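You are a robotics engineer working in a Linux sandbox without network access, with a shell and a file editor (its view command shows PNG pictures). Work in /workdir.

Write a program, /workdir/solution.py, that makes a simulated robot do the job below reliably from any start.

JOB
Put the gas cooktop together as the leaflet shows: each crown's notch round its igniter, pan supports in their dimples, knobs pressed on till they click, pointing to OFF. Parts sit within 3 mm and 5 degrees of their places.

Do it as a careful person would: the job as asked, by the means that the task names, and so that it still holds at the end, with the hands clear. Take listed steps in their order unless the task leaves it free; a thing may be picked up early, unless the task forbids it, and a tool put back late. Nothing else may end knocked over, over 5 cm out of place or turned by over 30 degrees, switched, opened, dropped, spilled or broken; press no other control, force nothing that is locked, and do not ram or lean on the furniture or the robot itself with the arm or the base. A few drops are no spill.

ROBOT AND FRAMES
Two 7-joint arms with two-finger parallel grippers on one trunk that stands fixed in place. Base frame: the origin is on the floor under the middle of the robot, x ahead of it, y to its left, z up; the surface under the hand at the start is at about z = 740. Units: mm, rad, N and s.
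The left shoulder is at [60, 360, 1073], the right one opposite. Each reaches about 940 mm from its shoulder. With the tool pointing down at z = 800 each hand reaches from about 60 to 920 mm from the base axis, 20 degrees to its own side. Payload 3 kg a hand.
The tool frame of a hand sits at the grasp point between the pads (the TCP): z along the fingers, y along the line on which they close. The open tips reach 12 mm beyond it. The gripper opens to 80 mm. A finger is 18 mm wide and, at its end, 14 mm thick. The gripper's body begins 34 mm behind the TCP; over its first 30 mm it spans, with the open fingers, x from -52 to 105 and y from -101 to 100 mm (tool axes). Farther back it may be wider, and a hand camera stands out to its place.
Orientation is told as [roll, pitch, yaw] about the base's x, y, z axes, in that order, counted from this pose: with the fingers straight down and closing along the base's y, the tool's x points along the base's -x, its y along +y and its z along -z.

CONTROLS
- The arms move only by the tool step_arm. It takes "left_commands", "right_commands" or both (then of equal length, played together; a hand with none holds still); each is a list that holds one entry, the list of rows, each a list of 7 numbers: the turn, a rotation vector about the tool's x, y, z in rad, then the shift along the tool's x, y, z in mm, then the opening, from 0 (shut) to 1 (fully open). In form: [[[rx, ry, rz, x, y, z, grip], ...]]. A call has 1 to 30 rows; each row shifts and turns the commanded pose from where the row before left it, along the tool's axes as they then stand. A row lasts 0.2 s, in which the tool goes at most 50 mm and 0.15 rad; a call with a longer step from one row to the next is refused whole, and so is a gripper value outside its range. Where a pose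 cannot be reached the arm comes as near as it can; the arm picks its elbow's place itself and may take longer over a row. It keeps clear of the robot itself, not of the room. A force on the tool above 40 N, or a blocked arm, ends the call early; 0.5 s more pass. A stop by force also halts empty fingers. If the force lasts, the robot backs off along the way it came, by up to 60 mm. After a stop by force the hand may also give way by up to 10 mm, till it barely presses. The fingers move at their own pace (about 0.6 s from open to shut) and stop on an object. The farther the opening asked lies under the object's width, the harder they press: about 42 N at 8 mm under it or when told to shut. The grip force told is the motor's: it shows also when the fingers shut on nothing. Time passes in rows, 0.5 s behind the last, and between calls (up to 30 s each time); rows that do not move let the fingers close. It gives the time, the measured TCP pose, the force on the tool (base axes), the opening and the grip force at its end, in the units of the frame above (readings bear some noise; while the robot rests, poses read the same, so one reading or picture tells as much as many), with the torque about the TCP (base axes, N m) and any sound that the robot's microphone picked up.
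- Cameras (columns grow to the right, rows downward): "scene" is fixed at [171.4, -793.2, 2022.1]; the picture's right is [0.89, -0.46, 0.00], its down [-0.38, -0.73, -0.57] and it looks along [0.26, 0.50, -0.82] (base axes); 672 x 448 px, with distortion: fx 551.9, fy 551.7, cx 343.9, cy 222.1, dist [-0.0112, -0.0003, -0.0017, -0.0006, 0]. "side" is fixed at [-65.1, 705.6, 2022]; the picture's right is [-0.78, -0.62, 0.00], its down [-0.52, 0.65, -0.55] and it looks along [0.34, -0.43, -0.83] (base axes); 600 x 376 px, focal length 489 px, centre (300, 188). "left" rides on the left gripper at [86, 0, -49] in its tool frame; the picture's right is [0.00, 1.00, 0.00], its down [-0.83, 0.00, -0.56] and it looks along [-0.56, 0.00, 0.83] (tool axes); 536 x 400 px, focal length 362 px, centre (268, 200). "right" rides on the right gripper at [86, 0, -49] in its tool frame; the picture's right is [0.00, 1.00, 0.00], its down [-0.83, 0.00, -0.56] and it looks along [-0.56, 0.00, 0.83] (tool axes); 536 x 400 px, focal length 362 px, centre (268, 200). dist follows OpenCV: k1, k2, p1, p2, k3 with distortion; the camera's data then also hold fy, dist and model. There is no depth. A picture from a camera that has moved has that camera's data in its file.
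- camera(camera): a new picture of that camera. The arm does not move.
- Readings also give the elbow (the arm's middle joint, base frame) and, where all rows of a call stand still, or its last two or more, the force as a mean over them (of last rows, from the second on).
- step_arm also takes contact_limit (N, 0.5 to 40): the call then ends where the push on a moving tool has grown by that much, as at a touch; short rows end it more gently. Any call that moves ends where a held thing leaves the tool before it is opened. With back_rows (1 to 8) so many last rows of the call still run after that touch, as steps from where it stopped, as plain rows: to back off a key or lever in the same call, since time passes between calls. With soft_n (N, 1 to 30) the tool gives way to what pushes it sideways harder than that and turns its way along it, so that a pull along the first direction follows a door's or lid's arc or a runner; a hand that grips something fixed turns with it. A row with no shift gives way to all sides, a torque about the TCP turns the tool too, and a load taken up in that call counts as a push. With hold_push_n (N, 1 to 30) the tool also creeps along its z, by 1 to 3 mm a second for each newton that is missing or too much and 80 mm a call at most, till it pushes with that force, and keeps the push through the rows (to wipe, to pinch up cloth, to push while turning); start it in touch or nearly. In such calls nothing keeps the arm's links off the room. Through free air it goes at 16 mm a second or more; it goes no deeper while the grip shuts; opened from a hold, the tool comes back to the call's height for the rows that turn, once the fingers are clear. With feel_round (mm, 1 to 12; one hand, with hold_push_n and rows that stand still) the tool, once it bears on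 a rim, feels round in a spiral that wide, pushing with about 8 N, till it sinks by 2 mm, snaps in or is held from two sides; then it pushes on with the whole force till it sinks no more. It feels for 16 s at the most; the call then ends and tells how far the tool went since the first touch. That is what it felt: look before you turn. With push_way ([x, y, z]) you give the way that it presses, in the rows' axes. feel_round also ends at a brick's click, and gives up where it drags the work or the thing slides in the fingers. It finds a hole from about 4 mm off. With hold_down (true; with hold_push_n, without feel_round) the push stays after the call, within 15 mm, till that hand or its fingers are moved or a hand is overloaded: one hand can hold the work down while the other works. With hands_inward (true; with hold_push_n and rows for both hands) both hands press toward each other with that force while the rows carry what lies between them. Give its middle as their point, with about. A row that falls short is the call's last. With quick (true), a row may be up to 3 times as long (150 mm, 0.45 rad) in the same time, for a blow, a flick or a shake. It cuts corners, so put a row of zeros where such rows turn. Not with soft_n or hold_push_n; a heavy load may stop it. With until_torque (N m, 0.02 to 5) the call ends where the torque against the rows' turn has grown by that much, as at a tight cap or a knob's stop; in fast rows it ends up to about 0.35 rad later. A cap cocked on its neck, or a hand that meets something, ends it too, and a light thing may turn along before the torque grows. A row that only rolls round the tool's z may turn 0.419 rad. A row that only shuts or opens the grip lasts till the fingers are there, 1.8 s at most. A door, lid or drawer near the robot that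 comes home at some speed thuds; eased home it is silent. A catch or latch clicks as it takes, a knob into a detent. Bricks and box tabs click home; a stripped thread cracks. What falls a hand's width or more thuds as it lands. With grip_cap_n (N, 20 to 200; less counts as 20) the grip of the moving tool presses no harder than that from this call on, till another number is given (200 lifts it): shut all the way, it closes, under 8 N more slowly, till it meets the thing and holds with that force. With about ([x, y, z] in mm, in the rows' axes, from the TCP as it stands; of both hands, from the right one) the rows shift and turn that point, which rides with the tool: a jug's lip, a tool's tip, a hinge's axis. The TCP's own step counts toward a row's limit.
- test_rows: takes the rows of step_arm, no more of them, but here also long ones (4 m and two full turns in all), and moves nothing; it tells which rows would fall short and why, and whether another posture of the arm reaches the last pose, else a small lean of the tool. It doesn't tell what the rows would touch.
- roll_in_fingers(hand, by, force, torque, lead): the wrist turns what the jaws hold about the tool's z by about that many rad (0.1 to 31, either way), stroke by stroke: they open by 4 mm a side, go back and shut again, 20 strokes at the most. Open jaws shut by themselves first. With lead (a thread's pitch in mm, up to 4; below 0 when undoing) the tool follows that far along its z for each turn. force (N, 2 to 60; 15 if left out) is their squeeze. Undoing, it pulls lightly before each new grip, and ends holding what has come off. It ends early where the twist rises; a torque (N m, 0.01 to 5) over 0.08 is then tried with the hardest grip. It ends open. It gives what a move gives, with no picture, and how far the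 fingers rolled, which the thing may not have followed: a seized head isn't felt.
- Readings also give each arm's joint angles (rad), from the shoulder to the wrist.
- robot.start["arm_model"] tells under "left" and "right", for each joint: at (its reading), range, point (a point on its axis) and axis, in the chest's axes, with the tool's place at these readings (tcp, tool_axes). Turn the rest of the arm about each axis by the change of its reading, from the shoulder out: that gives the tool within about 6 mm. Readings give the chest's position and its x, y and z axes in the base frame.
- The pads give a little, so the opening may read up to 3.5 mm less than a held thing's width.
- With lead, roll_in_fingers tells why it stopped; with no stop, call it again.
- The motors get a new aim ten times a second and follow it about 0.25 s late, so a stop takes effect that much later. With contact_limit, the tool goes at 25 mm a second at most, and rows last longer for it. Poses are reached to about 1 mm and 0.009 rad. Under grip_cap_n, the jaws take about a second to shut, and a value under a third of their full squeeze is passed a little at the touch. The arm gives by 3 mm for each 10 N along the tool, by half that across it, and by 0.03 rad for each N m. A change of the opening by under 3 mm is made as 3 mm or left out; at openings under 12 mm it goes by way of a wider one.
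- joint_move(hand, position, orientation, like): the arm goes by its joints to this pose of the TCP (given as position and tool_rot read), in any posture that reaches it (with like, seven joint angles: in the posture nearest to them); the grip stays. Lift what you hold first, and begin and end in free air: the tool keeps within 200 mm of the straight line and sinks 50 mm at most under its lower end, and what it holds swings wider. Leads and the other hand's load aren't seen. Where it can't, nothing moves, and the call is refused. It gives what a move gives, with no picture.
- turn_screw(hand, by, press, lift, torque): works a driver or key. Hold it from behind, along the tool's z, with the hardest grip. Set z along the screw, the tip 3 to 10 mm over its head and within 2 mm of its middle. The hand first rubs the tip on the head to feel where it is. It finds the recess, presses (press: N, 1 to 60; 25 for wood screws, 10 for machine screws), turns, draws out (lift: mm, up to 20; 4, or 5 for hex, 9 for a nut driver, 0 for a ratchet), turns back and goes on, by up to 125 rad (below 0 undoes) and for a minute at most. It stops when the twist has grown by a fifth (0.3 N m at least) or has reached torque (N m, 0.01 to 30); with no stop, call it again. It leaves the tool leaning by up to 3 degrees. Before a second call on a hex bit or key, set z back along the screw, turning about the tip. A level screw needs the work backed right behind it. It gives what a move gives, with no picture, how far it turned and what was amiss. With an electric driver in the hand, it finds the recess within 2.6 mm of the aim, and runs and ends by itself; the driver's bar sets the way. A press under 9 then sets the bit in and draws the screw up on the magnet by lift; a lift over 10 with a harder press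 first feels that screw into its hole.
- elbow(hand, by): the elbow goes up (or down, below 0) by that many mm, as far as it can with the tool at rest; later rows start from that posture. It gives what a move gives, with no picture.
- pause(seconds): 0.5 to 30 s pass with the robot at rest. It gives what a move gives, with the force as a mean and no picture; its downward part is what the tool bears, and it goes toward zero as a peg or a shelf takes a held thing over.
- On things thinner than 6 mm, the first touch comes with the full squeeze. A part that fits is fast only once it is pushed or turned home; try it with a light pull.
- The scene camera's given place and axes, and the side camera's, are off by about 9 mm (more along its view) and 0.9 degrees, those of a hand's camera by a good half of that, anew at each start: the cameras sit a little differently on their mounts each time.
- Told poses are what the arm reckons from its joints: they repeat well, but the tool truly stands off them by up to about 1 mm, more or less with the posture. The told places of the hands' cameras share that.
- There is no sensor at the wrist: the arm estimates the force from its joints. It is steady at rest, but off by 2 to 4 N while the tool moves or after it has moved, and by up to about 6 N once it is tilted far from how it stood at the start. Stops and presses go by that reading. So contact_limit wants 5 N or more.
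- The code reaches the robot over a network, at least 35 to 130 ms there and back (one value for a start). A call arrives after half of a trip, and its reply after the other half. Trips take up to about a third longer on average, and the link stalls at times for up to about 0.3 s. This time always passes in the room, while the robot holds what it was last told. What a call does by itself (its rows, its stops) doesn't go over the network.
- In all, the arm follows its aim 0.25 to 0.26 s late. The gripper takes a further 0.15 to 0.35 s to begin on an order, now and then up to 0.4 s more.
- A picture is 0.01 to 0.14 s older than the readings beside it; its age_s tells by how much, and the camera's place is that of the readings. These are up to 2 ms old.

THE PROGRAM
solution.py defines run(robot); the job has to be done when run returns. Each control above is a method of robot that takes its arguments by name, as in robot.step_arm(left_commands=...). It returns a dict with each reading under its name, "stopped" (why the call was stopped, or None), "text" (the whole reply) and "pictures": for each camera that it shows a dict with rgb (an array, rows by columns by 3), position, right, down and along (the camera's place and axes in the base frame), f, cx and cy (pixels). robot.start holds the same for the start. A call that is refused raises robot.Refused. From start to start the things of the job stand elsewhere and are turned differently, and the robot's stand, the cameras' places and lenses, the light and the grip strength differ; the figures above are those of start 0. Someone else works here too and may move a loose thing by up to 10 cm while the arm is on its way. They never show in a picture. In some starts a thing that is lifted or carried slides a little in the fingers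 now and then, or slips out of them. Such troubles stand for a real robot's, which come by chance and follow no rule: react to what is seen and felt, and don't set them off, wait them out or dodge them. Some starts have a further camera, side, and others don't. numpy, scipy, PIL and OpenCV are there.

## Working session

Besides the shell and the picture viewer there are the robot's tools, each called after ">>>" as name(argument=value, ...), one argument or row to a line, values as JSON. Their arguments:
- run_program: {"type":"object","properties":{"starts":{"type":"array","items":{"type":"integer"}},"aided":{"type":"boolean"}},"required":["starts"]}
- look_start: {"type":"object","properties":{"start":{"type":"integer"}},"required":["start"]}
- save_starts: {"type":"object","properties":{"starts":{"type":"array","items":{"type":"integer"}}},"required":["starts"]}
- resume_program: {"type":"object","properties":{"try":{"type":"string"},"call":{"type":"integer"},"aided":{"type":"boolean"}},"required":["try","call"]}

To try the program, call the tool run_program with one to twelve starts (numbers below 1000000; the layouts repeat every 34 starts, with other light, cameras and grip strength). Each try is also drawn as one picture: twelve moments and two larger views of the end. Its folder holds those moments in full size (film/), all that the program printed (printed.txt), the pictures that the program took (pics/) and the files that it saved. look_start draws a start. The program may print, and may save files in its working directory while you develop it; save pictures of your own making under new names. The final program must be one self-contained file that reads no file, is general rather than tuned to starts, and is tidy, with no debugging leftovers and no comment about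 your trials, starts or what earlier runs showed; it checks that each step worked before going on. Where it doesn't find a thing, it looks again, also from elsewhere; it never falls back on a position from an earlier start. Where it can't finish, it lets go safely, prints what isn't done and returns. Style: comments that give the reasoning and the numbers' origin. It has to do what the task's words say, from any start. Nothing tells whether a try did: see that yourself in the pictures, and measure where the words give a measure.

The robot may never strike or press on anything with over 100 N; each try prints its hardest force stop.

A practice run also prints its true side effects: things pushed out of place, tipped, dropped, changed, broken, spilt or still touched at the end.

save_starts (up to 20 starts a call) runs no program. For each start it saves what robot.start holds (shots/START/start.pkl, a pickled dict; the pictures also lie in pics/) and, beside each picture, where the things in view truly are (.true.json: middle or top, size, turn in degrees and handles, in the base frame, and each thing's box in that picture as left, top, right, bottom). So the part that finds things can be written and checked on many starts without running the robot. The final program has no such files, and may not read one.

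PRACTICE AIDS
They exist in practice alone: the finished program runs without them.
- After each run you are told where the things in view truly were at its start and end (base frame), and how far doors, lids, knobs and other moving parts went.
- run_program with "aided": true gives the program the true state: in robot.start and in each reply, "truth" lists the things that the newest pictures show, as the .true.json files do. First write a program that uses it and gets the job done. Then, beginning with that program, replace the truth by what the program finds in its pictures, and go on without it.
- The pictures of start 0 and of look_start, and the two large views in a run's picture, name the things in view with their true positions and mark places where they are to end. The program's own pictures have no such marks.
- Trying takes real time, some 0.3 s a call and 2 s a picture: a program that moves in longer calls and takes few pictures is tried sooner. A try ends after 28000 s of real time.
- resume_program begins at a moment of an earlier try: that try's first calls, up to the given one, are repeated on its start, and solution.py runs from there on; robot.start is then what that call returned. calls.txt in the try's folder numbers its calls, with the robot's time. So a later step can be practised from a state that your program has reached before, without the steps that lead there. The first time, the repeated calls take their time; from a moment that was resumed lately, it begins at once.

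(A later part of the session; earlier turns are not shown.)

>>> run_program(
  starts=[420,421,422,423,424,425,426,427,428,429,430,431],
)

```text
start 420: the program ran to its end; ended at 480 s after 310 calls; force stops 0; side effects: none; picture: runs/061_start420/film.png
truly, at the start (base frame, mm): large burner crown middle [759.0, 323.0, 751.0], turned 1.0 degrees; large burner cap middle [637.0, 377.0, 746.0], turned -31.0 degrees; pan support middle [467.0, 337.0, 762.0], turned -98.0 degrees; spindle seal middle [900.0, -362.0, 744.0], turned -110.0 degrees; small burner crown middle [684.0, -342.0, 751.0], turned -131.0 degrees; small burner cap middle [564.0, -579.0, 746.0], turned -162.0 degrees; pan support middle [488.0, -433.0, 762.0], turned 176.0 degrees; spindle seal middle [787.0, -482.0, 744.0], turned 103.0 degrees; cooktop knob middle [668.0, -542.0, 753.0], turned 38.0 degrees; cooktop knob middle [775.0, -418.0, 753.0], turned -15.0 degrees
truly, at the end (base frame, mm): large burner crown middle [555.0, 111.0, 804.0], turned -91.0 degrees; large burner cap middle [555.0, 110.0, 816.0], turned -50.0 degrees; pan support middle [556.0, 110.0, 812.0], turned 0.0 degrees; spindle seal middle [500.0, -228.0, 794.0], turned -91.0 degrees; small burner crown middle [556.0, -85.0, 804.0], turned -90.0 degrees; small burner cap middle [555.0, -85.0, 816.0], turned -81.0 degrees; pan support middle [555.0, -85.0, 812.0], turned 180.0 degrees; spindle seal middle [610.0, -228.0, 794.0], turned -137.0 degrees; cooktop knob middle [500.0, -228.0, 805.0], turned -90.0 degrees; cooktop knob middle [610.0, -228.0, 805.0], turned -90.0 degrees
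The cooktop is put together.

start 421: the program ran to its end; ended at 433 s after 298 calls; force stops 2, the hardest at 40 N; side effects: none; picture: runs/061_start421/film.png
truly, at the start (base frame, mm): large burner crown middle [367.0, 451.0, 751.0], turned 44.0 degrees; large burner cap middle [586.0, 582.0, 746.0], turned -12.0 degrees; pan support middle [428.0, 617.0, 762.0], turned -89.0 degrees; spindle seal middle [716.0, -258.0, 744.0], turned 16.0 degrees; small burner crown middle [686.0, -417.0, 751.0], turned -126.0 degrees; small burner cap middle [546.0, -361.0, 746.0], turned 14.0 degrees; pan support middle [301.0, -273.0, 762.0], turned -113.0 degrees; spindle seal middle [531.0, -250.0, 744.0], turned 64.0 degrees; cooktop knob middle [596.0, -142.0, 753.0], turned 164.0 degrees; cooktop knob middle [496.0, -192.0, 753.0], turned -72.0 degrees; leaflet middle [721.0, 141.0, 873.0], turned -97.0 degrees
truly, at the end (base frame, mm): large burner crown middle [406.0, 260.0, 804.0], turned -88.0 degrees; large burner cap middle [406.0, 260.0, 816.0], turned -52.0 degrees; pan support middle [405.0, 261.0, 812.0], turned -90.0 degrees; spindle seal middle [460.0, -78.0, 794.0], turned 96.0 degrees; small burner crown middle [406.0, 65.0, 804.0], turned -90.0 degrees; small burner cap middle [405.0, 66.0, 816.0], turned 74.0 degrees; pan support middle [404.0, 65.0, 812.0], turned 0.0 degrees; spindle seal middle [350.0, -78.0, 794.0], turned 164.0 degrees; cooktop knob middle [350.0, -78.0, 805.0], turned -90.0 degrees; cooktop knob middle [460.0, -78.0, 805.0], turned -90.0 degrees
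The cooktop is put together.

start 422: the program ran to its end; ended at 476 s after 317 calls; force stops 0; side effects: none; picture: runs/061_start422/film.png
truly, at the start (base frame, mm): large burner crown middle [732.0, 377.0, 751.0], turned 48.0 degrees; large burner cap middle [732.0, 622.0, 746.0], turned -176.0 degrees; pan support middle [525.0, 443.0, 762.0], turned -81.0 degrees; spindle seal middle [768.0, -368.0, 744.0], turned -44.0 degrees; small burner crown middle [659.0, -232.0, 751.0], turned -172.0 degrees; small burner cap middle [749.0, -437.0, 746.0], turned -10.0 degrees; pan support middle [467.0, -326.0, 762.0], turned -90.0 degrees; spindle seal middle [723.0, -280.0, 744.0], turned 169.0 degrees; cooktop knob middle [884.0, -235.0, 753.0], turned 162.0 degrees; cooktop knob middle [649.0, -382.0, 753.0], turned -161.0 degrees; leaflet middle [860.0, 25.0, 873.0], turned -92.0 degrees
truly, at the end (base frame, mm): large burner crown middle [555.0, 210.0, 804.0], turned -90.0 degrees; large burner cap middle [555.0, 210.0, 816.0], turned 145.0 degrees; pan support middle [555.0, 211.0, 812.0], turned -90.0 degrees; spindle seal middle [611.0, -128.0, 794.0], turned 36.0 degrees; small burner crown middle [556.0, 15.0, 804.0], turned -90.0 degrees; small burner cap middle [555.0, 16.0, 816.0], turned 10.0 degrees; pan support middle [555.0, 15.0, 812.0], turned 0.0 degrees; spindle seal middle [500.0, -128.0, 794.0], turned 168.0 degrees; cooktop knob middle [500.0, -128.0, 805.0], turned -90.0 degrees; cooktop knob middle [610.0, -128.0, 805.0], turned -91.0 degrees
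The cooktop is put together.

start 423: the program ran to its end; ended at 423 s after 294 calls; force stops 1, the hardest at 40 N; side effects: none; picture: runs/061_start423/film.png
truly, at the start (base frame, mm): large burner crown middle [647.0, 507.0, 751.0], turned 85.0 degrees; large burner cap middle [498.0, 568.0, 746.0], turned -113.0 degrees; pan support middle [312.0, 560.0, 762.0], turned -174.0 degrees; spindle seal middle [780.0, -120.0, 744.0], turned 35.0 degrees; small burner crown middle [602.0, -456.0, 751.0], turned -159.0 degrees; small burner cap middle [464.0, -406.0, 746.0], turned 93.0 degrees; pan support middle [311.0, -259.0, 762.0], turned -102.0 degrees; spindle seal middle [550.0, -224.0, 744.0], turned 121.0 degrees; cooktop knob middle [524.0, -319.0, 753.0], turned 120.0 degrees; cooktop knob middle [640.0, -113.0, 753.0], turned 7.0 degrees; leaflet middle [768.0, 176.0, 873.0], turned -77.0 degrees
truly, at the end (base frame, mm): large burner crown middle [406.0, 259.0, 804.0], turned -91.0 degrees; large burner cap middle [405.0, 260.0, 816.0], turned -153.0 degrees; pan support middle [405.0, 260.0, 812.0], turned 90.0 degrees; small burner crown middle [406.0, 65.0, 804.0], turned -90.0 degrees; small burner cap middle [405.0, 65.0, 816.0], turned 153.0 degrees; pan support middle [405.0, 65.0, 812.0], turned 0.0 degrees; spindle seal middle [460.0, -78.0, 794.0], turned 142.0 degrees; cooktop knob middle [460.0, -78.0, 805.0], turned -90.0 degrees; cooktop knob middle [350.0, -78.0, 805.0], turned -90.0 degrees
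The cooktop is put together.

start 424: the program ran to its end; ended at 634 s after 415 calls; force stops 0; side effects: none; picture: runs/061_start424/film.png
truly, at the start (base frame, mm): large burner crown middle [636.0, 282.0, 751.0], turned 25.0 degrees; large burner cap middle [743.0, 238.0, 746.0], turned -98.0 degrees; pan support middle [423.0, 279.0, 762.0], turned 180.0 degrees; spindle seal middle [856.0, -476.0, 744.0], turned -158.0 degrees; small burner crown middle [645.0, -396.0, 751.0], turned -34.0 degrees; small burner cap middle [624.0, -521.0, 746.0], turned 123.0 degrees; pan support middle [445.0, -536.0, 762.0], turned 106.0 degrees; spindle seal middle [721.0, -597.0, 744.0], turned 20.0 degrees; cooktop knob middle [845.0, -561.0, 753.0], turned -54.0 degrees; cooktop knob middle [359.0, -378.0, 753.0], turned -130.0 degrees
truly, at the end (base frame, mm): large burner crown middle [505.0, 60.0, 804.0], turned -89.0 degrees; large burner cap middle [505.0, 60.0, 816.0], turned -38.0 degrees; pan support middle [505.0, 60.0, 812.0], turned -180.0 degrees; spindle seal middle [450.0, -278.0, 794.0], turned -78.0 degrees; small burner crown middle [506.0, -135.0, 804.0], turned -89.0 degrees; small burner cap middle [505.0, -134.0, 816.0], turned 163.0 degrees; pan support middle [504.0, -135.0, 812.0], turned 180.0 degrees; spindle seal middle [560.0, -278.0, 794.0], turned -170.0 degrees; cooktop knob middle [450.0, -278.0, 805.0], turned -90.0 degrees; cooktop knob middle [560.0, -278.0, 805.0], turned -91.0 degrees
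small crown: the right arm was stopped: stopped in row 4 (right hand): the held thing left the tool; the commanded pose is now the measured one
far seal: the right arm was stopped: stopped in row 11 (right hand): the held thing left the tool; the commanded pose is now the measured one
The cooktop is put together.

start 425: the program ran to its end; ended at 501 s after 352 calls; force stops 0; side effects: none; picture: runs/061_start425/film.png
truly, at the start (base frame, mm): large burner crown middle [595.0, 483.0, 751.0], turned 88.0 degrees; large burner cap middle [485.0, 503.0, 746.0], turned -145.0 degrees; pan support middle [311.0, 515.0, 762.0], turned -98.0 degrees; spindle seal middle [525.0, -257.0, 744.0], turned -139.0 degrees; small burner crown middle [336.0, -174.0, 751.0], turned 89.0 degrees; small burner cap middle [614.0, -421.0, 746.0], turned -48.0 degrees; pan support middle [337.0, -359.0, 762.0], turned 37.0 degrees; spindle seal middle [631.0, -266.0, 744.0], turned 17.0 degrees; cooktop knob middle [881.0, -225.0, 753.0], turned 9.0 degrees; cooktop knob middle [647.0, -345.0, 753.0], turned 90.0 degrees; leaflet middle [769.0, 132.0, 873.0], turned -108.0 degrees
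truly, at the end (base frame, mm): large burner crown middle [405.0, 260.0, 804.0], turned -91.0 degrees; large burner cap middle [405.0, 260.0, 816.0], turned 175.0 degrees; pan support middle [405.0, 260.0, 812.0], turned -180.0 degrees; spindle seal middle [460.0, -78.0, 794.0], turned -99.0 degrees; small burner crown middle [406.0, 65.0, 804.0], turned -90.0 degrees; small burner cap middle [405.0, 64.0, 816.0], turned -8.0 degrees; pan support middle [405.0, 64.0, 812.0], turned 90.0 degrees; cooktop knob middle [350.0, -78.0, 805.0], turned -90.0 degrees; cooktop knob middle [460.0, -78.0, 805.0], turned -90.0 degrees
near seal: the spindle seal doesn't show where it was
The cooktop is put together.

start 426: the program ran to its end; ended at 508 s after 349 calls; force stops 0; side effects: none; picture: runs/061_start426/film.png
truly, at the start (base frame, mm): large burner crown middle [751.0, 282.0, 751.0], turned -47.0 degrees; large burner cap middle [634.0, 426.0, 746.0], turned 103.0 degrees; pan support middle [410.0, 408.0, 762.0], turned -166.0 degrees; spindle seal middle [613.0, -353.0, 744.0], turned 79.0 degrees; small burner crown middle [614.0, -475.0, 751.0], turned -45.0 degrees; small burner cap middle [797.0, -331.0, 746.0], turned 160.0 degrees; pan support middle [406.0, -476.0, 762.0], turned 177.0 degrees; spindle seal middle [579.0, -553.0, 744.0], turned 165.0 degrees; cooktop knob middle [755.0, -432.0, 753.0], turned 162.0 degrees; cooktop knob middle [877.0, -422.0, 753.0], turned -170.0 degrees; leaflet middle [854.0, -34.0, 873.0], turned -94.0 degrees
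truly, at the end (base frame, mm): large burner crown middle [505.0, 110.0, 804.0], turned -89.0 degrees; large burner cap middle [505.0, 110.0, 816.0], turned 133.0 degrees; pan support middle [505.0, 111.0, 812.0], turned -90.0 degrees; small burner crown middle [505.0, -85.0, 804.0], turned -90.0 degrees; small burner cap middle [505.0, -85.0, 816.0], turned 140.0 degrees; pan support middle [505.0, -85.0, 812.0], turned 180.0 degrees; spindle seal middle [561.0, -228.0, 794.0], turned -94.0 degrees; cooktop knob middle [560.0, -228.0, 805.0], turned -90.0 degrees; cooktop knob middle [450.0, -228.0, 805.0], turned -91.0 degrees
large cap: the left arm was stopped: stopped in row 10 (left hand): the held thing left the tool; the commanded pose is now the measured one
large cap: the large cap has shifted in the fingers
The cooktop is put together.

start 427: the program ran to its end; ended at 459 s after 316 calls; force stops 1, the hardest at 40 N; side effects: none; picture: runs/061_start427/film.png
truly, at the start (base frame, mm): large burner crown middle [569.0, 240.0, 751.0], turned 117.0 degrees; large burner cap middle [755.0, 304.0, 746.0], turned -100.0 degrees; pan support middle [470.0, 425.0, 762.0], turned 178.0 degrees; spindle seal middle [767.0, -297.0, 744.0], turned -25.0 degrees; small burner crown middle [822.0, -546.0, 751.0], turned -123.0 degrees; small burner cap middle [704.0, -470.0, 746.0], turned -110.0 degrees; pan support middle [399.0, -457.0, 762.0], turned 90.0 degrees; spindle seal middle [610.0, -637.0, 744.0], turned -56.0 degrees; cooktop knob middle [570.0, -505.0, 753.0], turned -150.0 degrees; cooktop knob middle [861.0, -325.0, 753.0], turned 145.0 degrees
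truly, at the end (base frame, mm): large burner crown middle [505.0, 60.0, 804.0], turned -90.0 degrees; large burner cap middle [505.0, 60.0, 816.0], turned -141.0 degrees; pan support middle [504.0, 60.0, 812.0], turned 180.0 degrees; small burner crown middle [505.0, -135.0, 804.0], turned -91.0 degrees; small burner cap middle [505.0, -135.0, 816.0], turned -70.0 degrees; pan support middle [505.0, -135.0, 812.0], turned 90.0 degrees; cooktop knob middle [560.0, -278.0, 805.0], turned -90.0 degrees; cooktop knob middle [450.0, -278.0, 805.0], turned -90.0 degrees
The cooktop is put together.

start 428: the program ran to its end; ended at 429 s after 304 calls; force stops 0; side effects: none; picture: runs/061_start428/film.png
truly, at the start (base frame, mm): large burner crown middle [513.0, 654.0, 751.0], turned 13.0 degrees; large burner cap middle [652.0, 642.0, 746.0], turned -169.0 degrees; pan support middle [321.0, 740.0, 762.0], turned 33.0 degrees; spindle seal middle [586.0, -73.0, 744.0], turned 179.0 degrees; small burner crown middle [768.0, 27.0, 751.0], turned 41.0 degrees; small burner cap middle [662.0, 26.0, 746.0], turned -117.0 degrees; pan support middle [362.0, -103.0, 762.0], turned 164.0 degrees; spindle seal middle [748.0, -79.0, 744.0], turned 111.0 degrees; cooktop knob middle [546.0, -256.0, 753.0], turned 98.0 degrees; cooktop knob middle [687.0, -81.0, 753.0], turned -80.0 degrees; leaflet middle [773.0, 309.0, 873.0], turned -87.0 degrees
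truly, at the end (base frame, mm): large burner crown middle [405.0, 460.0, 804.0], turned -90.0 degrees; large burner cap middle [405.0, 460.0, 816.0], turned -169.0 degrees; pan support middle [406.0, 460.0, 812.0], turned 0.0 degrees; spindle seal middle [460.0, 122.0, 794.0], turned 159.0 degrees; small burner crown middle [406.0, 265.0, 804.0], turned -90.0 degrees; small burner cap middle [405.0, 265.0, 816.0], turned 161.0 degrees; pan support middle [404.0, 265.0, 812.0], turned 180.0 degrees; spindle seal middle [350.0, 123.0, 794.0], turned 151.0 degrees; cooktop knob middle [350.0, 122.0, 805.0], turned -90.0 degrees; cooktop knob middle [460.0, 122.0, 805.0], turned -90.0 degrees; bearing ring middle [580.0, -635.0, 744.0], turned -90.0 degrees; bearing ring middle [560.0, -725.0, 744.0], turned -90.0 degrees; chrome base ring middle [550.0, -815.0, 745.0], turned -90.0 degrees
small cap: the small cap doesn't show where it was
The cooktop is put together.

start 429: the program ran to its end; ended at 526 s after 374 calls; force stops 1, the hardest at 40 N; side effects: none; picture: runs/061_start429/film.png
truly, at the start (base frame, mm): large burner crown middle [589.0, 449.0, 751.0], turned -77.0 degrees; large burner cap middle [722.0, 496.0, 746.0], turned -108.0 degrees; pan support middle [379.0, 485.0, 762.0], turned -13.0 degrees; spindle seal middle [886.0, -201.0, 744.0], turned -47.0 degrees; small burner crown middle [597.0, -397.0, 751.0], turned 91.0 degrees; small burner cap middle [648.0, -311.0, 746.0], turned -133.0 degrees; pan support middle [416.0, -355.0, 762.0], turned 94.0 degrees; spindle seal middle [736.0, -368.0, 744.0], turned -9.0 degrees; cooktop knob middle [649.0, -135.0, 753.0], turned -51.0 degrees; cooktop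 knob middle [810.0, -247.0, 753.0], turned 145.0 degrees; leaflet middle [824.0, 99.0, 873.0], turned -92.0 degrees
truly, at the end (base frame, mm): large burner crown middle [455.0, 210.0, 804.0], turned -90.0 degrees; large burner cap middle [455.0, 210.0, 816.0], turned -149.0 degrees; pan support middle [455.0, 210.0, 812.0], turned -90.0 degrees; small burner crown middle [455.0, 15.0, 804.0], turned -90.0 degrees; small burner cap middle [455.0, 15.0, 816.0], turned -153.0 degrees; pan support middle [455.0, 15.0, 812.0], turned 90.0 degrees; spindle seal middle [510.0, -127.0, 794.0], turned 70.0 degrees; cooktop knob middle [400.0, -128.0, 805.0], turned -91.0 degrees; cooktop knob middle [510.0, -128.0, 805.0], turned -90.0 degrees
small cap: the small cap doesn't show where it was
near seal: the spindle seal doesn't show where it was
The cooktop is put together.

start 430: the program ran to its end; ended at 612 s after 398 calls; force stops 0; side effects: none; picture: runs/061_start430/film.png
truly, at the start (base frame, mm): large burner crown middle [596.0, 229.0, 751.0], turned -130.0 degrees; large burner cap middle [721.0, 308.0, 746.0], turned 153.0 degrees; pan support middle [420.0, 302.0, 762.0], turned -96.0 degrees; spindle seal middle [823.0, -382.0, 744.0], turned -177.0 degrees; small burner crown middle [707.0, -302.0, 751.0], turned -171.0 degrees; small burner cap middle [806.0, -505.0, 746.0], turned -176.0 degrees; pan support middle [433.0, -442.0, 762.0], turned -92.0 degrees; spindle seal middle [905.0, -408.0, 744.0], turned -153.0 degrees; cooktop knob middle [752.0, -368.0, 753.0], turned 97.0 degrees; cooktop knob middle [616.0, -543.0, 753.0], turned -133.0 degrees; leaflet middle [863.0, -24.0, 873.0], turned -97.0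 degrees
truly, at the end (base frame, mm): large burner crown middle [506.0, 60.0, 804.0], turned -90.0 degrees; large burner cap middle [505.0, 61.0, 816.0], turned 112.0 degrees; pan support middle [506.0, 61.0, 812.0], turned -90.0 degrees; spindle seal middle [560.0, -278.0, 794.0], turned 124.0 degrees; small burner crown middle [506.0, -135.0, 804.0], turned -90.0 degrees; small burner cap middle [506.0, -135.0, 816.0], turned -136.0 degrees; pan support middle [505.0, -134.0, 812.0], turned -90.0 degrees; spindle seal middle [450.0, -278.0, 794.0], turned -93.0 degrees; cooktop knob middle [560.0, -278.0, 805.0], turned -90.0 degrees; cooktop knob middle [450.0, -278.0, 805.0], turned -90.0 degrees
large crown: the large crown doesn't show where it was
small crown: the right arm was stopped: stopped in row 5 (right hand): the held thing left the tool; the commanded pose is now the measured one
The cooktop is put together.

start 431: the program ran to its end; ended at 482 s after 332 calls; force stops 0; side effects: none; picture: runs/061_start431/film.png
truly, at the start (base frame, mm): large burner crown middle [619.0, 271.0, 751.0], turned -95.0 degrees; large burner cap middle [573.0, 429.0, 746.0], turned -135.0 degrees; pan support middle [402.0, 359.0, 762.0], turned 87.0 degrees; spindle seal middle [664.0, -289.0, 744.0], turned 94.0 degrees; small burner crown middle [686.0, -361.0, 751.0], turned 161.0 degrees; small burner cap middle [700.0, -444.0, 746.0], turned -87.0 degrees; pan support middle [401.0, -432.0, 762.0], turned -160.0 degrees; spindle seal middle [776.0, -398.0, 744.0], turned 15.0 degrees; cooktop knob middle [833.0, -322.0, 753.0], turned 143.0 degrees; cooktop knob middle [787.0, -474.0, 753.0], turned -86.0 degrees; leaflet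 middle [758.0, -16.0, 873.0], turned -101.0 degrees
truly, at the end (base frame, mm): large burner crown middle [455.0, 110.0, 804.0], turned -90.0 degrees; large burner cap middle [455.0, 110.0, 816.0], turned -175.0 degrees; pan support middle [455.0, 110.0, 812.0], turned 90.0 degrees; spindle seal middle [400.0, -228.0, 794.0], turned 94.0 degrees; small burner crown middle [455.0, -85.0, 804.0], turned -90.0 degrees; small burner cap middle [455.0, -85.0, 816.0], turned -48.0 degrees; pan support middle [456.0, -85.0, 812.0], turned -90.0 degrees; spindle seal middle [510.0, -228.0, 794.0], turned 135.0 degrees; cooktop knob middle [400.0, -228.0, 805.0], turned -90.0 degrees; cooktop knob middle [510.0, -228.0, 805.0], turned -89.0 degrees
The cooktop is put together.
```

```bash
cd /workdir && md5sum solution.py && wc -l solution.py && cat dev/last.py && ls -d */ | head -30 && ls tries 2>/dev/null | tail -15
```

```text
5d5e32ea442e476cbef12d5c0a925002  solution.py
2059 solution.py
import sys,glob,cv2,numpy as np
run,a,b=sys.argv[1],int(sys.argv[2]),int(sys.argv[3])
fs=sorted(glob.glob(f'/workdir/runs/{run}/pics/*.png'),key=lambda f:int(f.split('/')[-1].split('_')[0]))
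fs=[f for f in fs if 'left' in f or 'right' in f][a:b or None]
ims=[]
for f in fs:
    im=cv2.imread(f)[::-1,::-1]; im=(255*(im/255)**.7).astype(np.uint8); im=cv2.resize(im,(268,200),interpolation=cv2.INTER_AREA)
    cv2.putText(im,run[-3:]+' '+f.split('/')[-1][:-4],(3,195),0,.45,(0,255,255),1); ims.append(im)
while len(ims)%6: ims.append(ims[0]*0)
cv2.imwrite(sys.argv[4],np.vstack([np.hstack(ims[i:i+6]) for i in range(0,len(ims),6)]))
dev/
pics/
runs/
shots/
src/
start0/
v/
```

```bash
cd /workdir && ls runs | tail -14; for s in 423 425 426 427 429; do python dev/last.py 061_start$s -24 0 v/seal_$s.png; echo "== $s"; cat runs/061_start$s/printed.txt | tail -8; done
```

```text
059_start414
060_start414
061_start420
061_start421
061_start422
061_start423
061_start424
061_start425
061_start426
061_start427
061_start428
061_start429
061_start430
061_start431
== 423
The cooktop is put together.
== 425
near seal: the spindle seal doesn't show where it was
The cooktop is put together.
== 426
large cap: the left arm was stopped: stopped in row 10 (left hand): the held thing left the tool; the commanded pose is now the measured one
large cap: the large cap has shifted in the fingers
The cooktop is put together.
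== 427
The cooktop is put together.
== 429
small cap: the small cap doesn't show where it was
near seal: the spindle seal doesn't show where it was
The cooktop is put together.
```

View /workdir/v/seal_423.png

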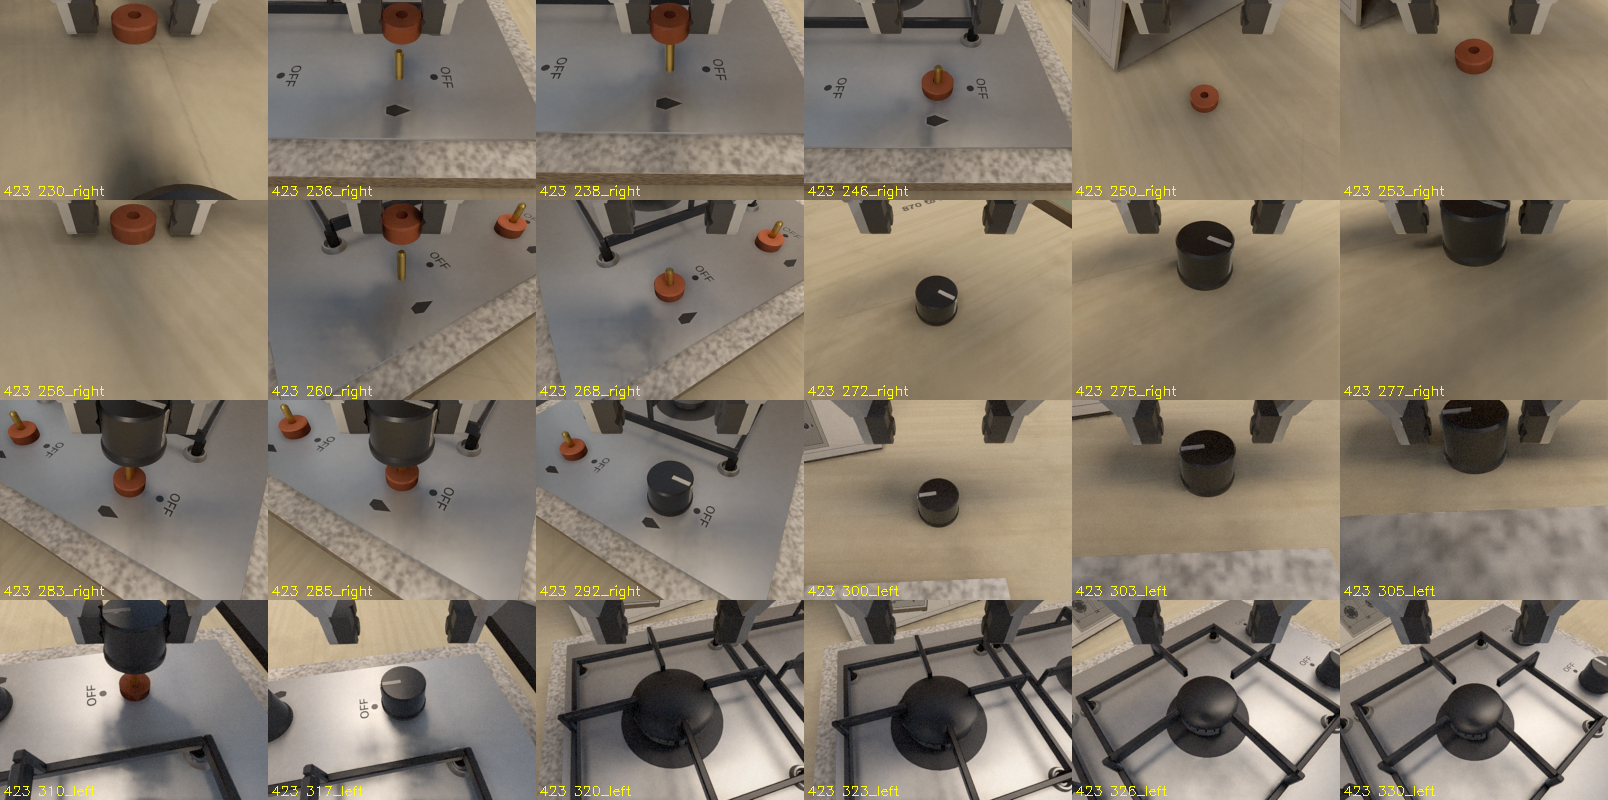

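View /workdir/v/seal_425.png

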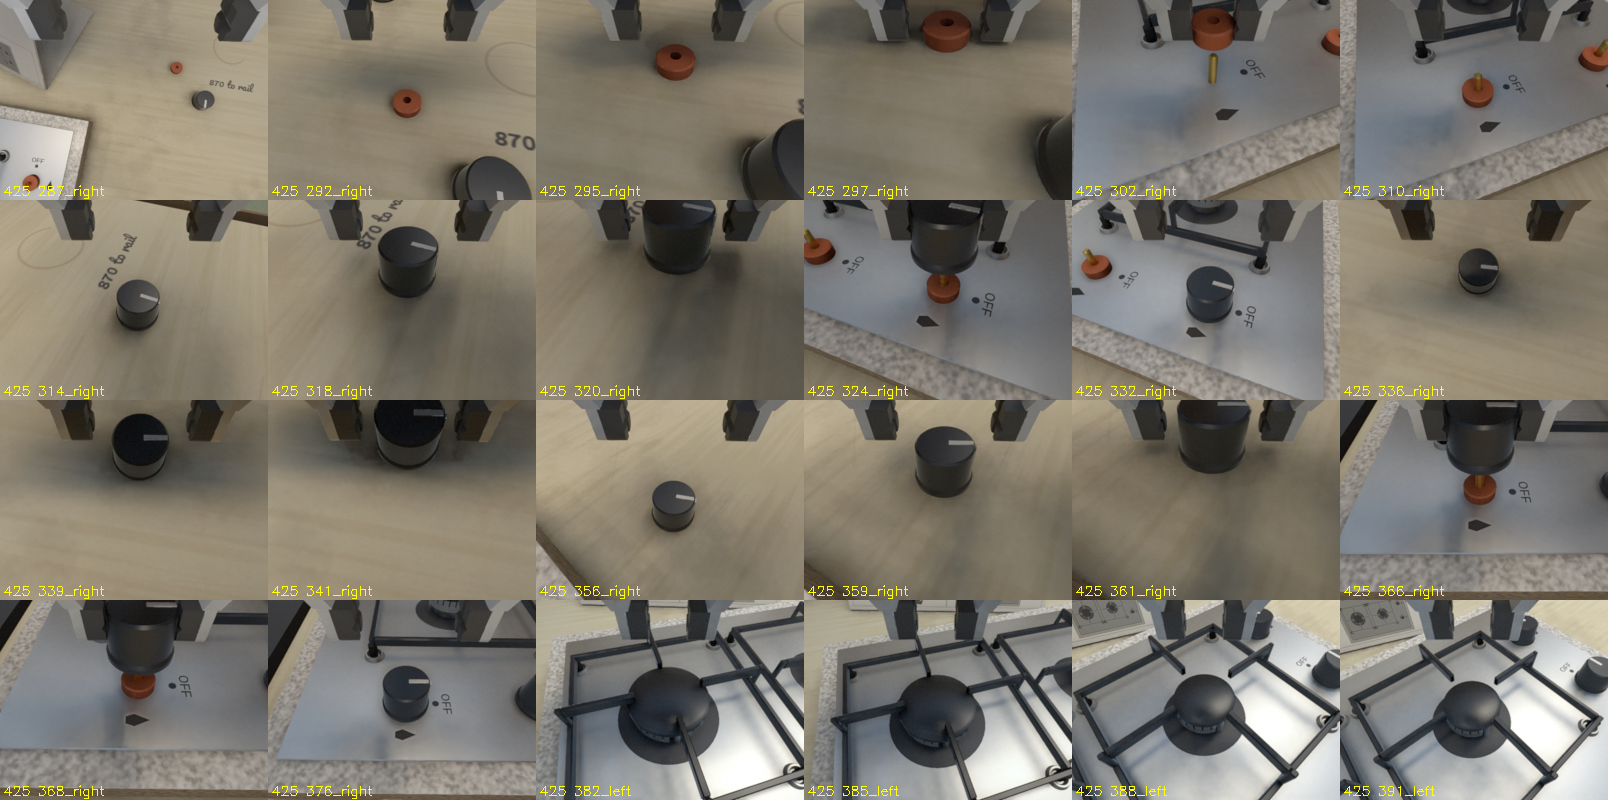

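View /workdir/v/seal_426.png

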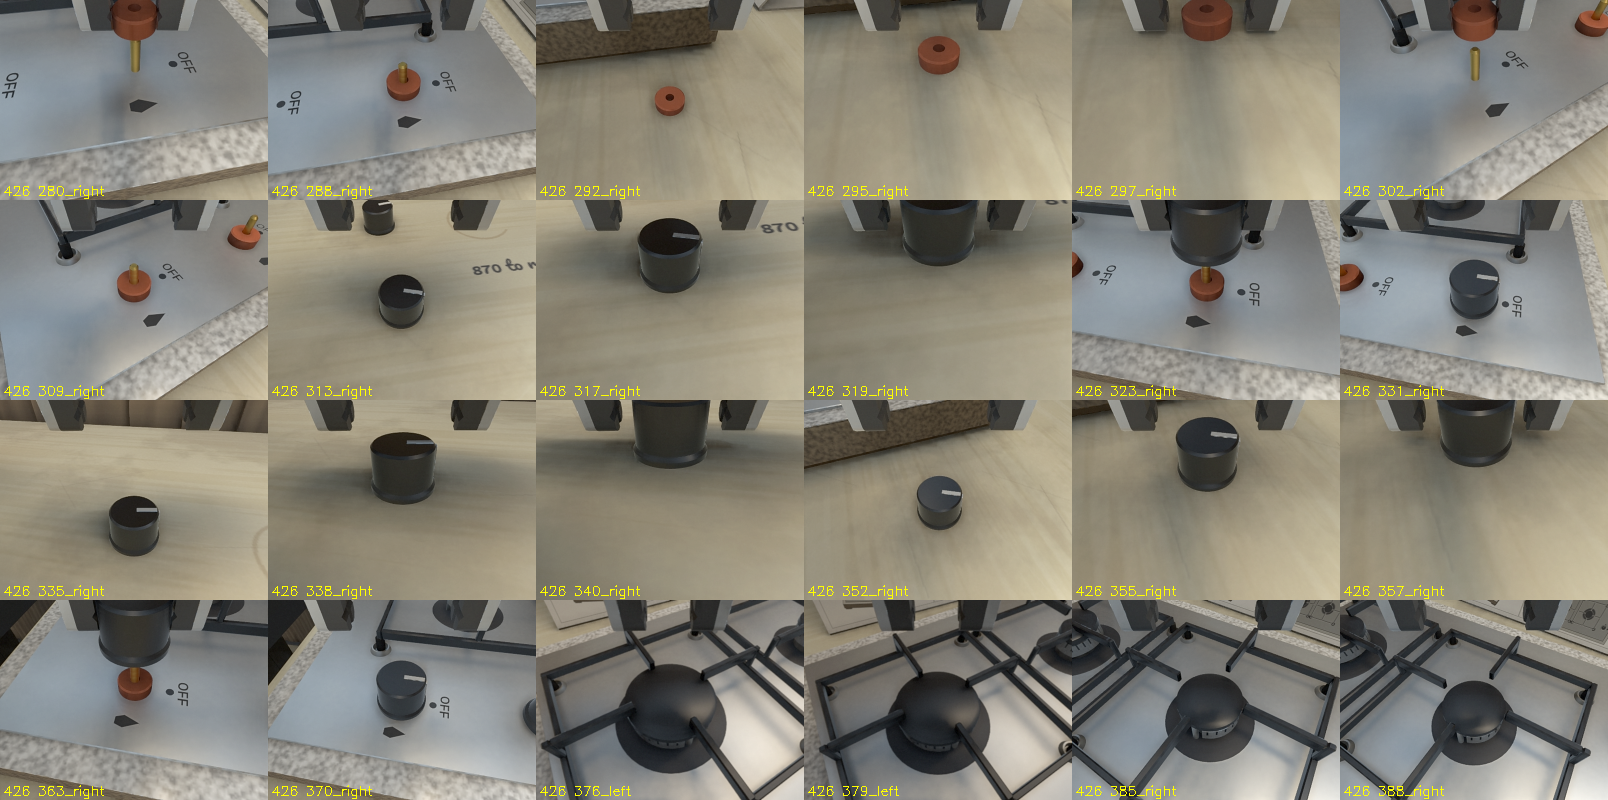

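View /workdir/v/seal_427.png

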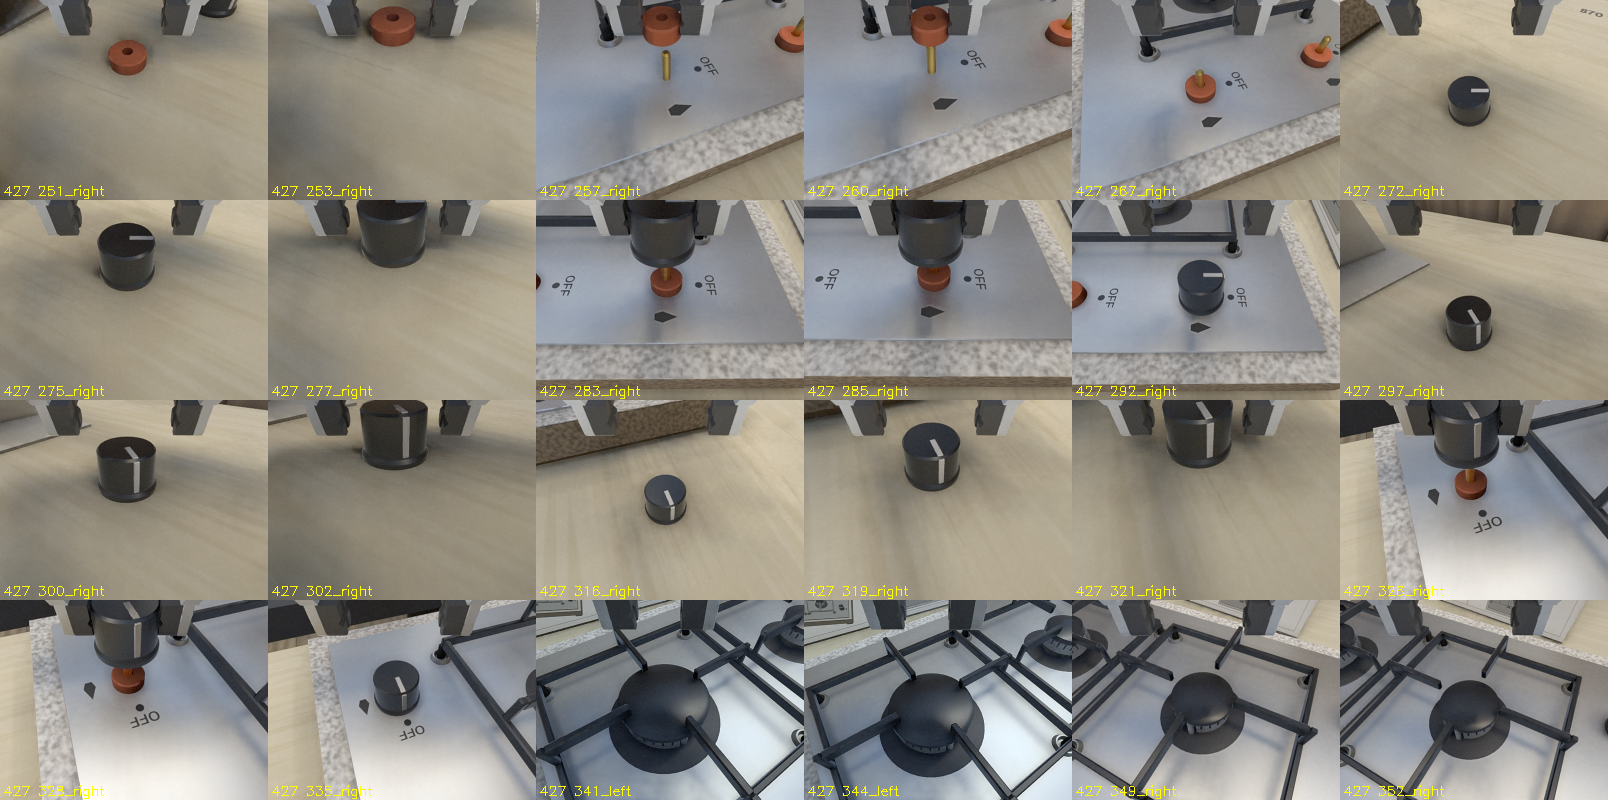

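View /workdir/v/seal_429.png

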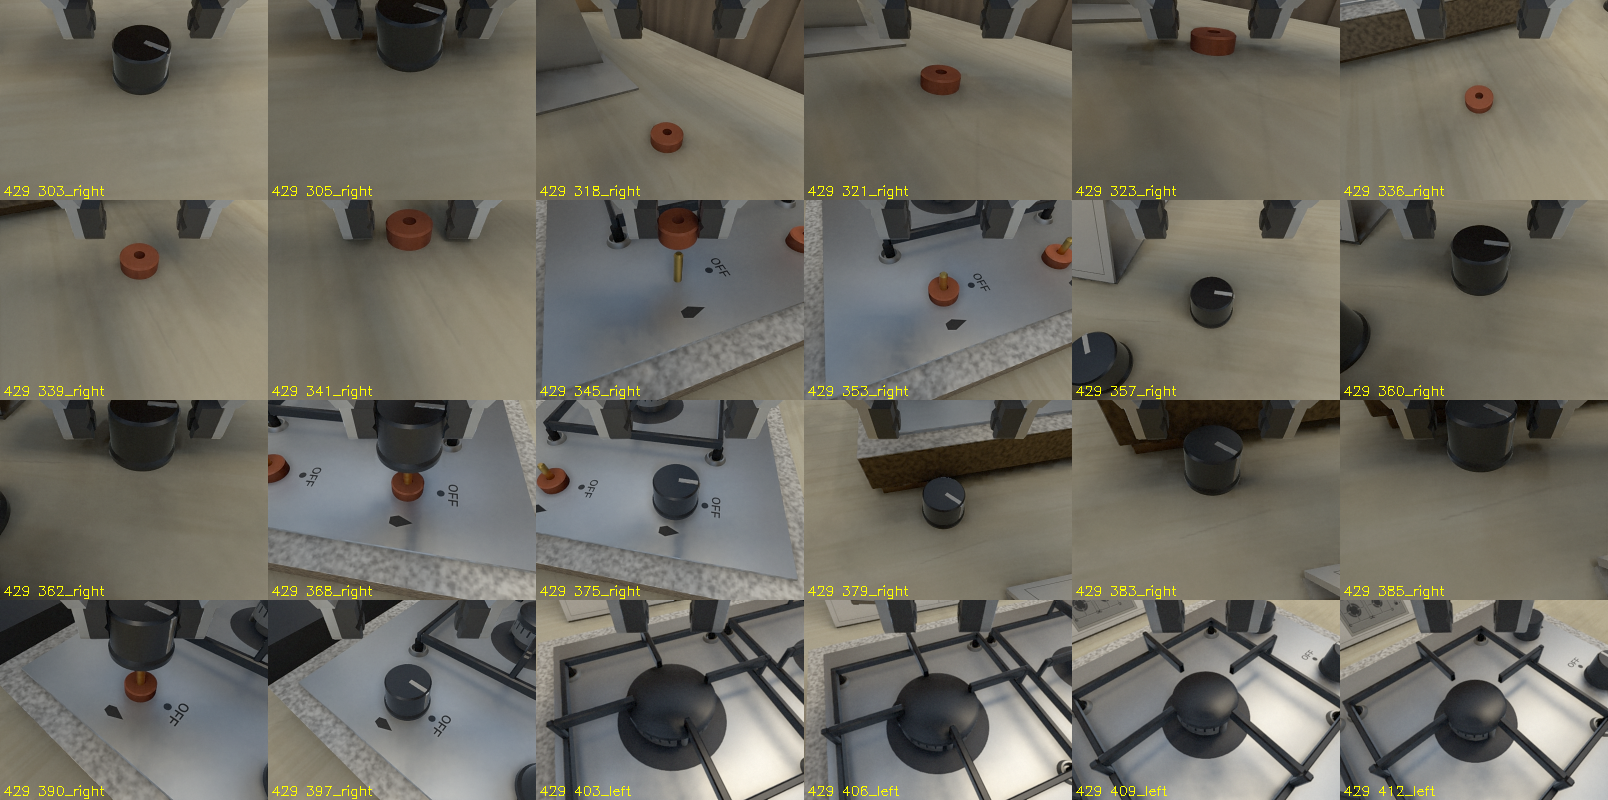

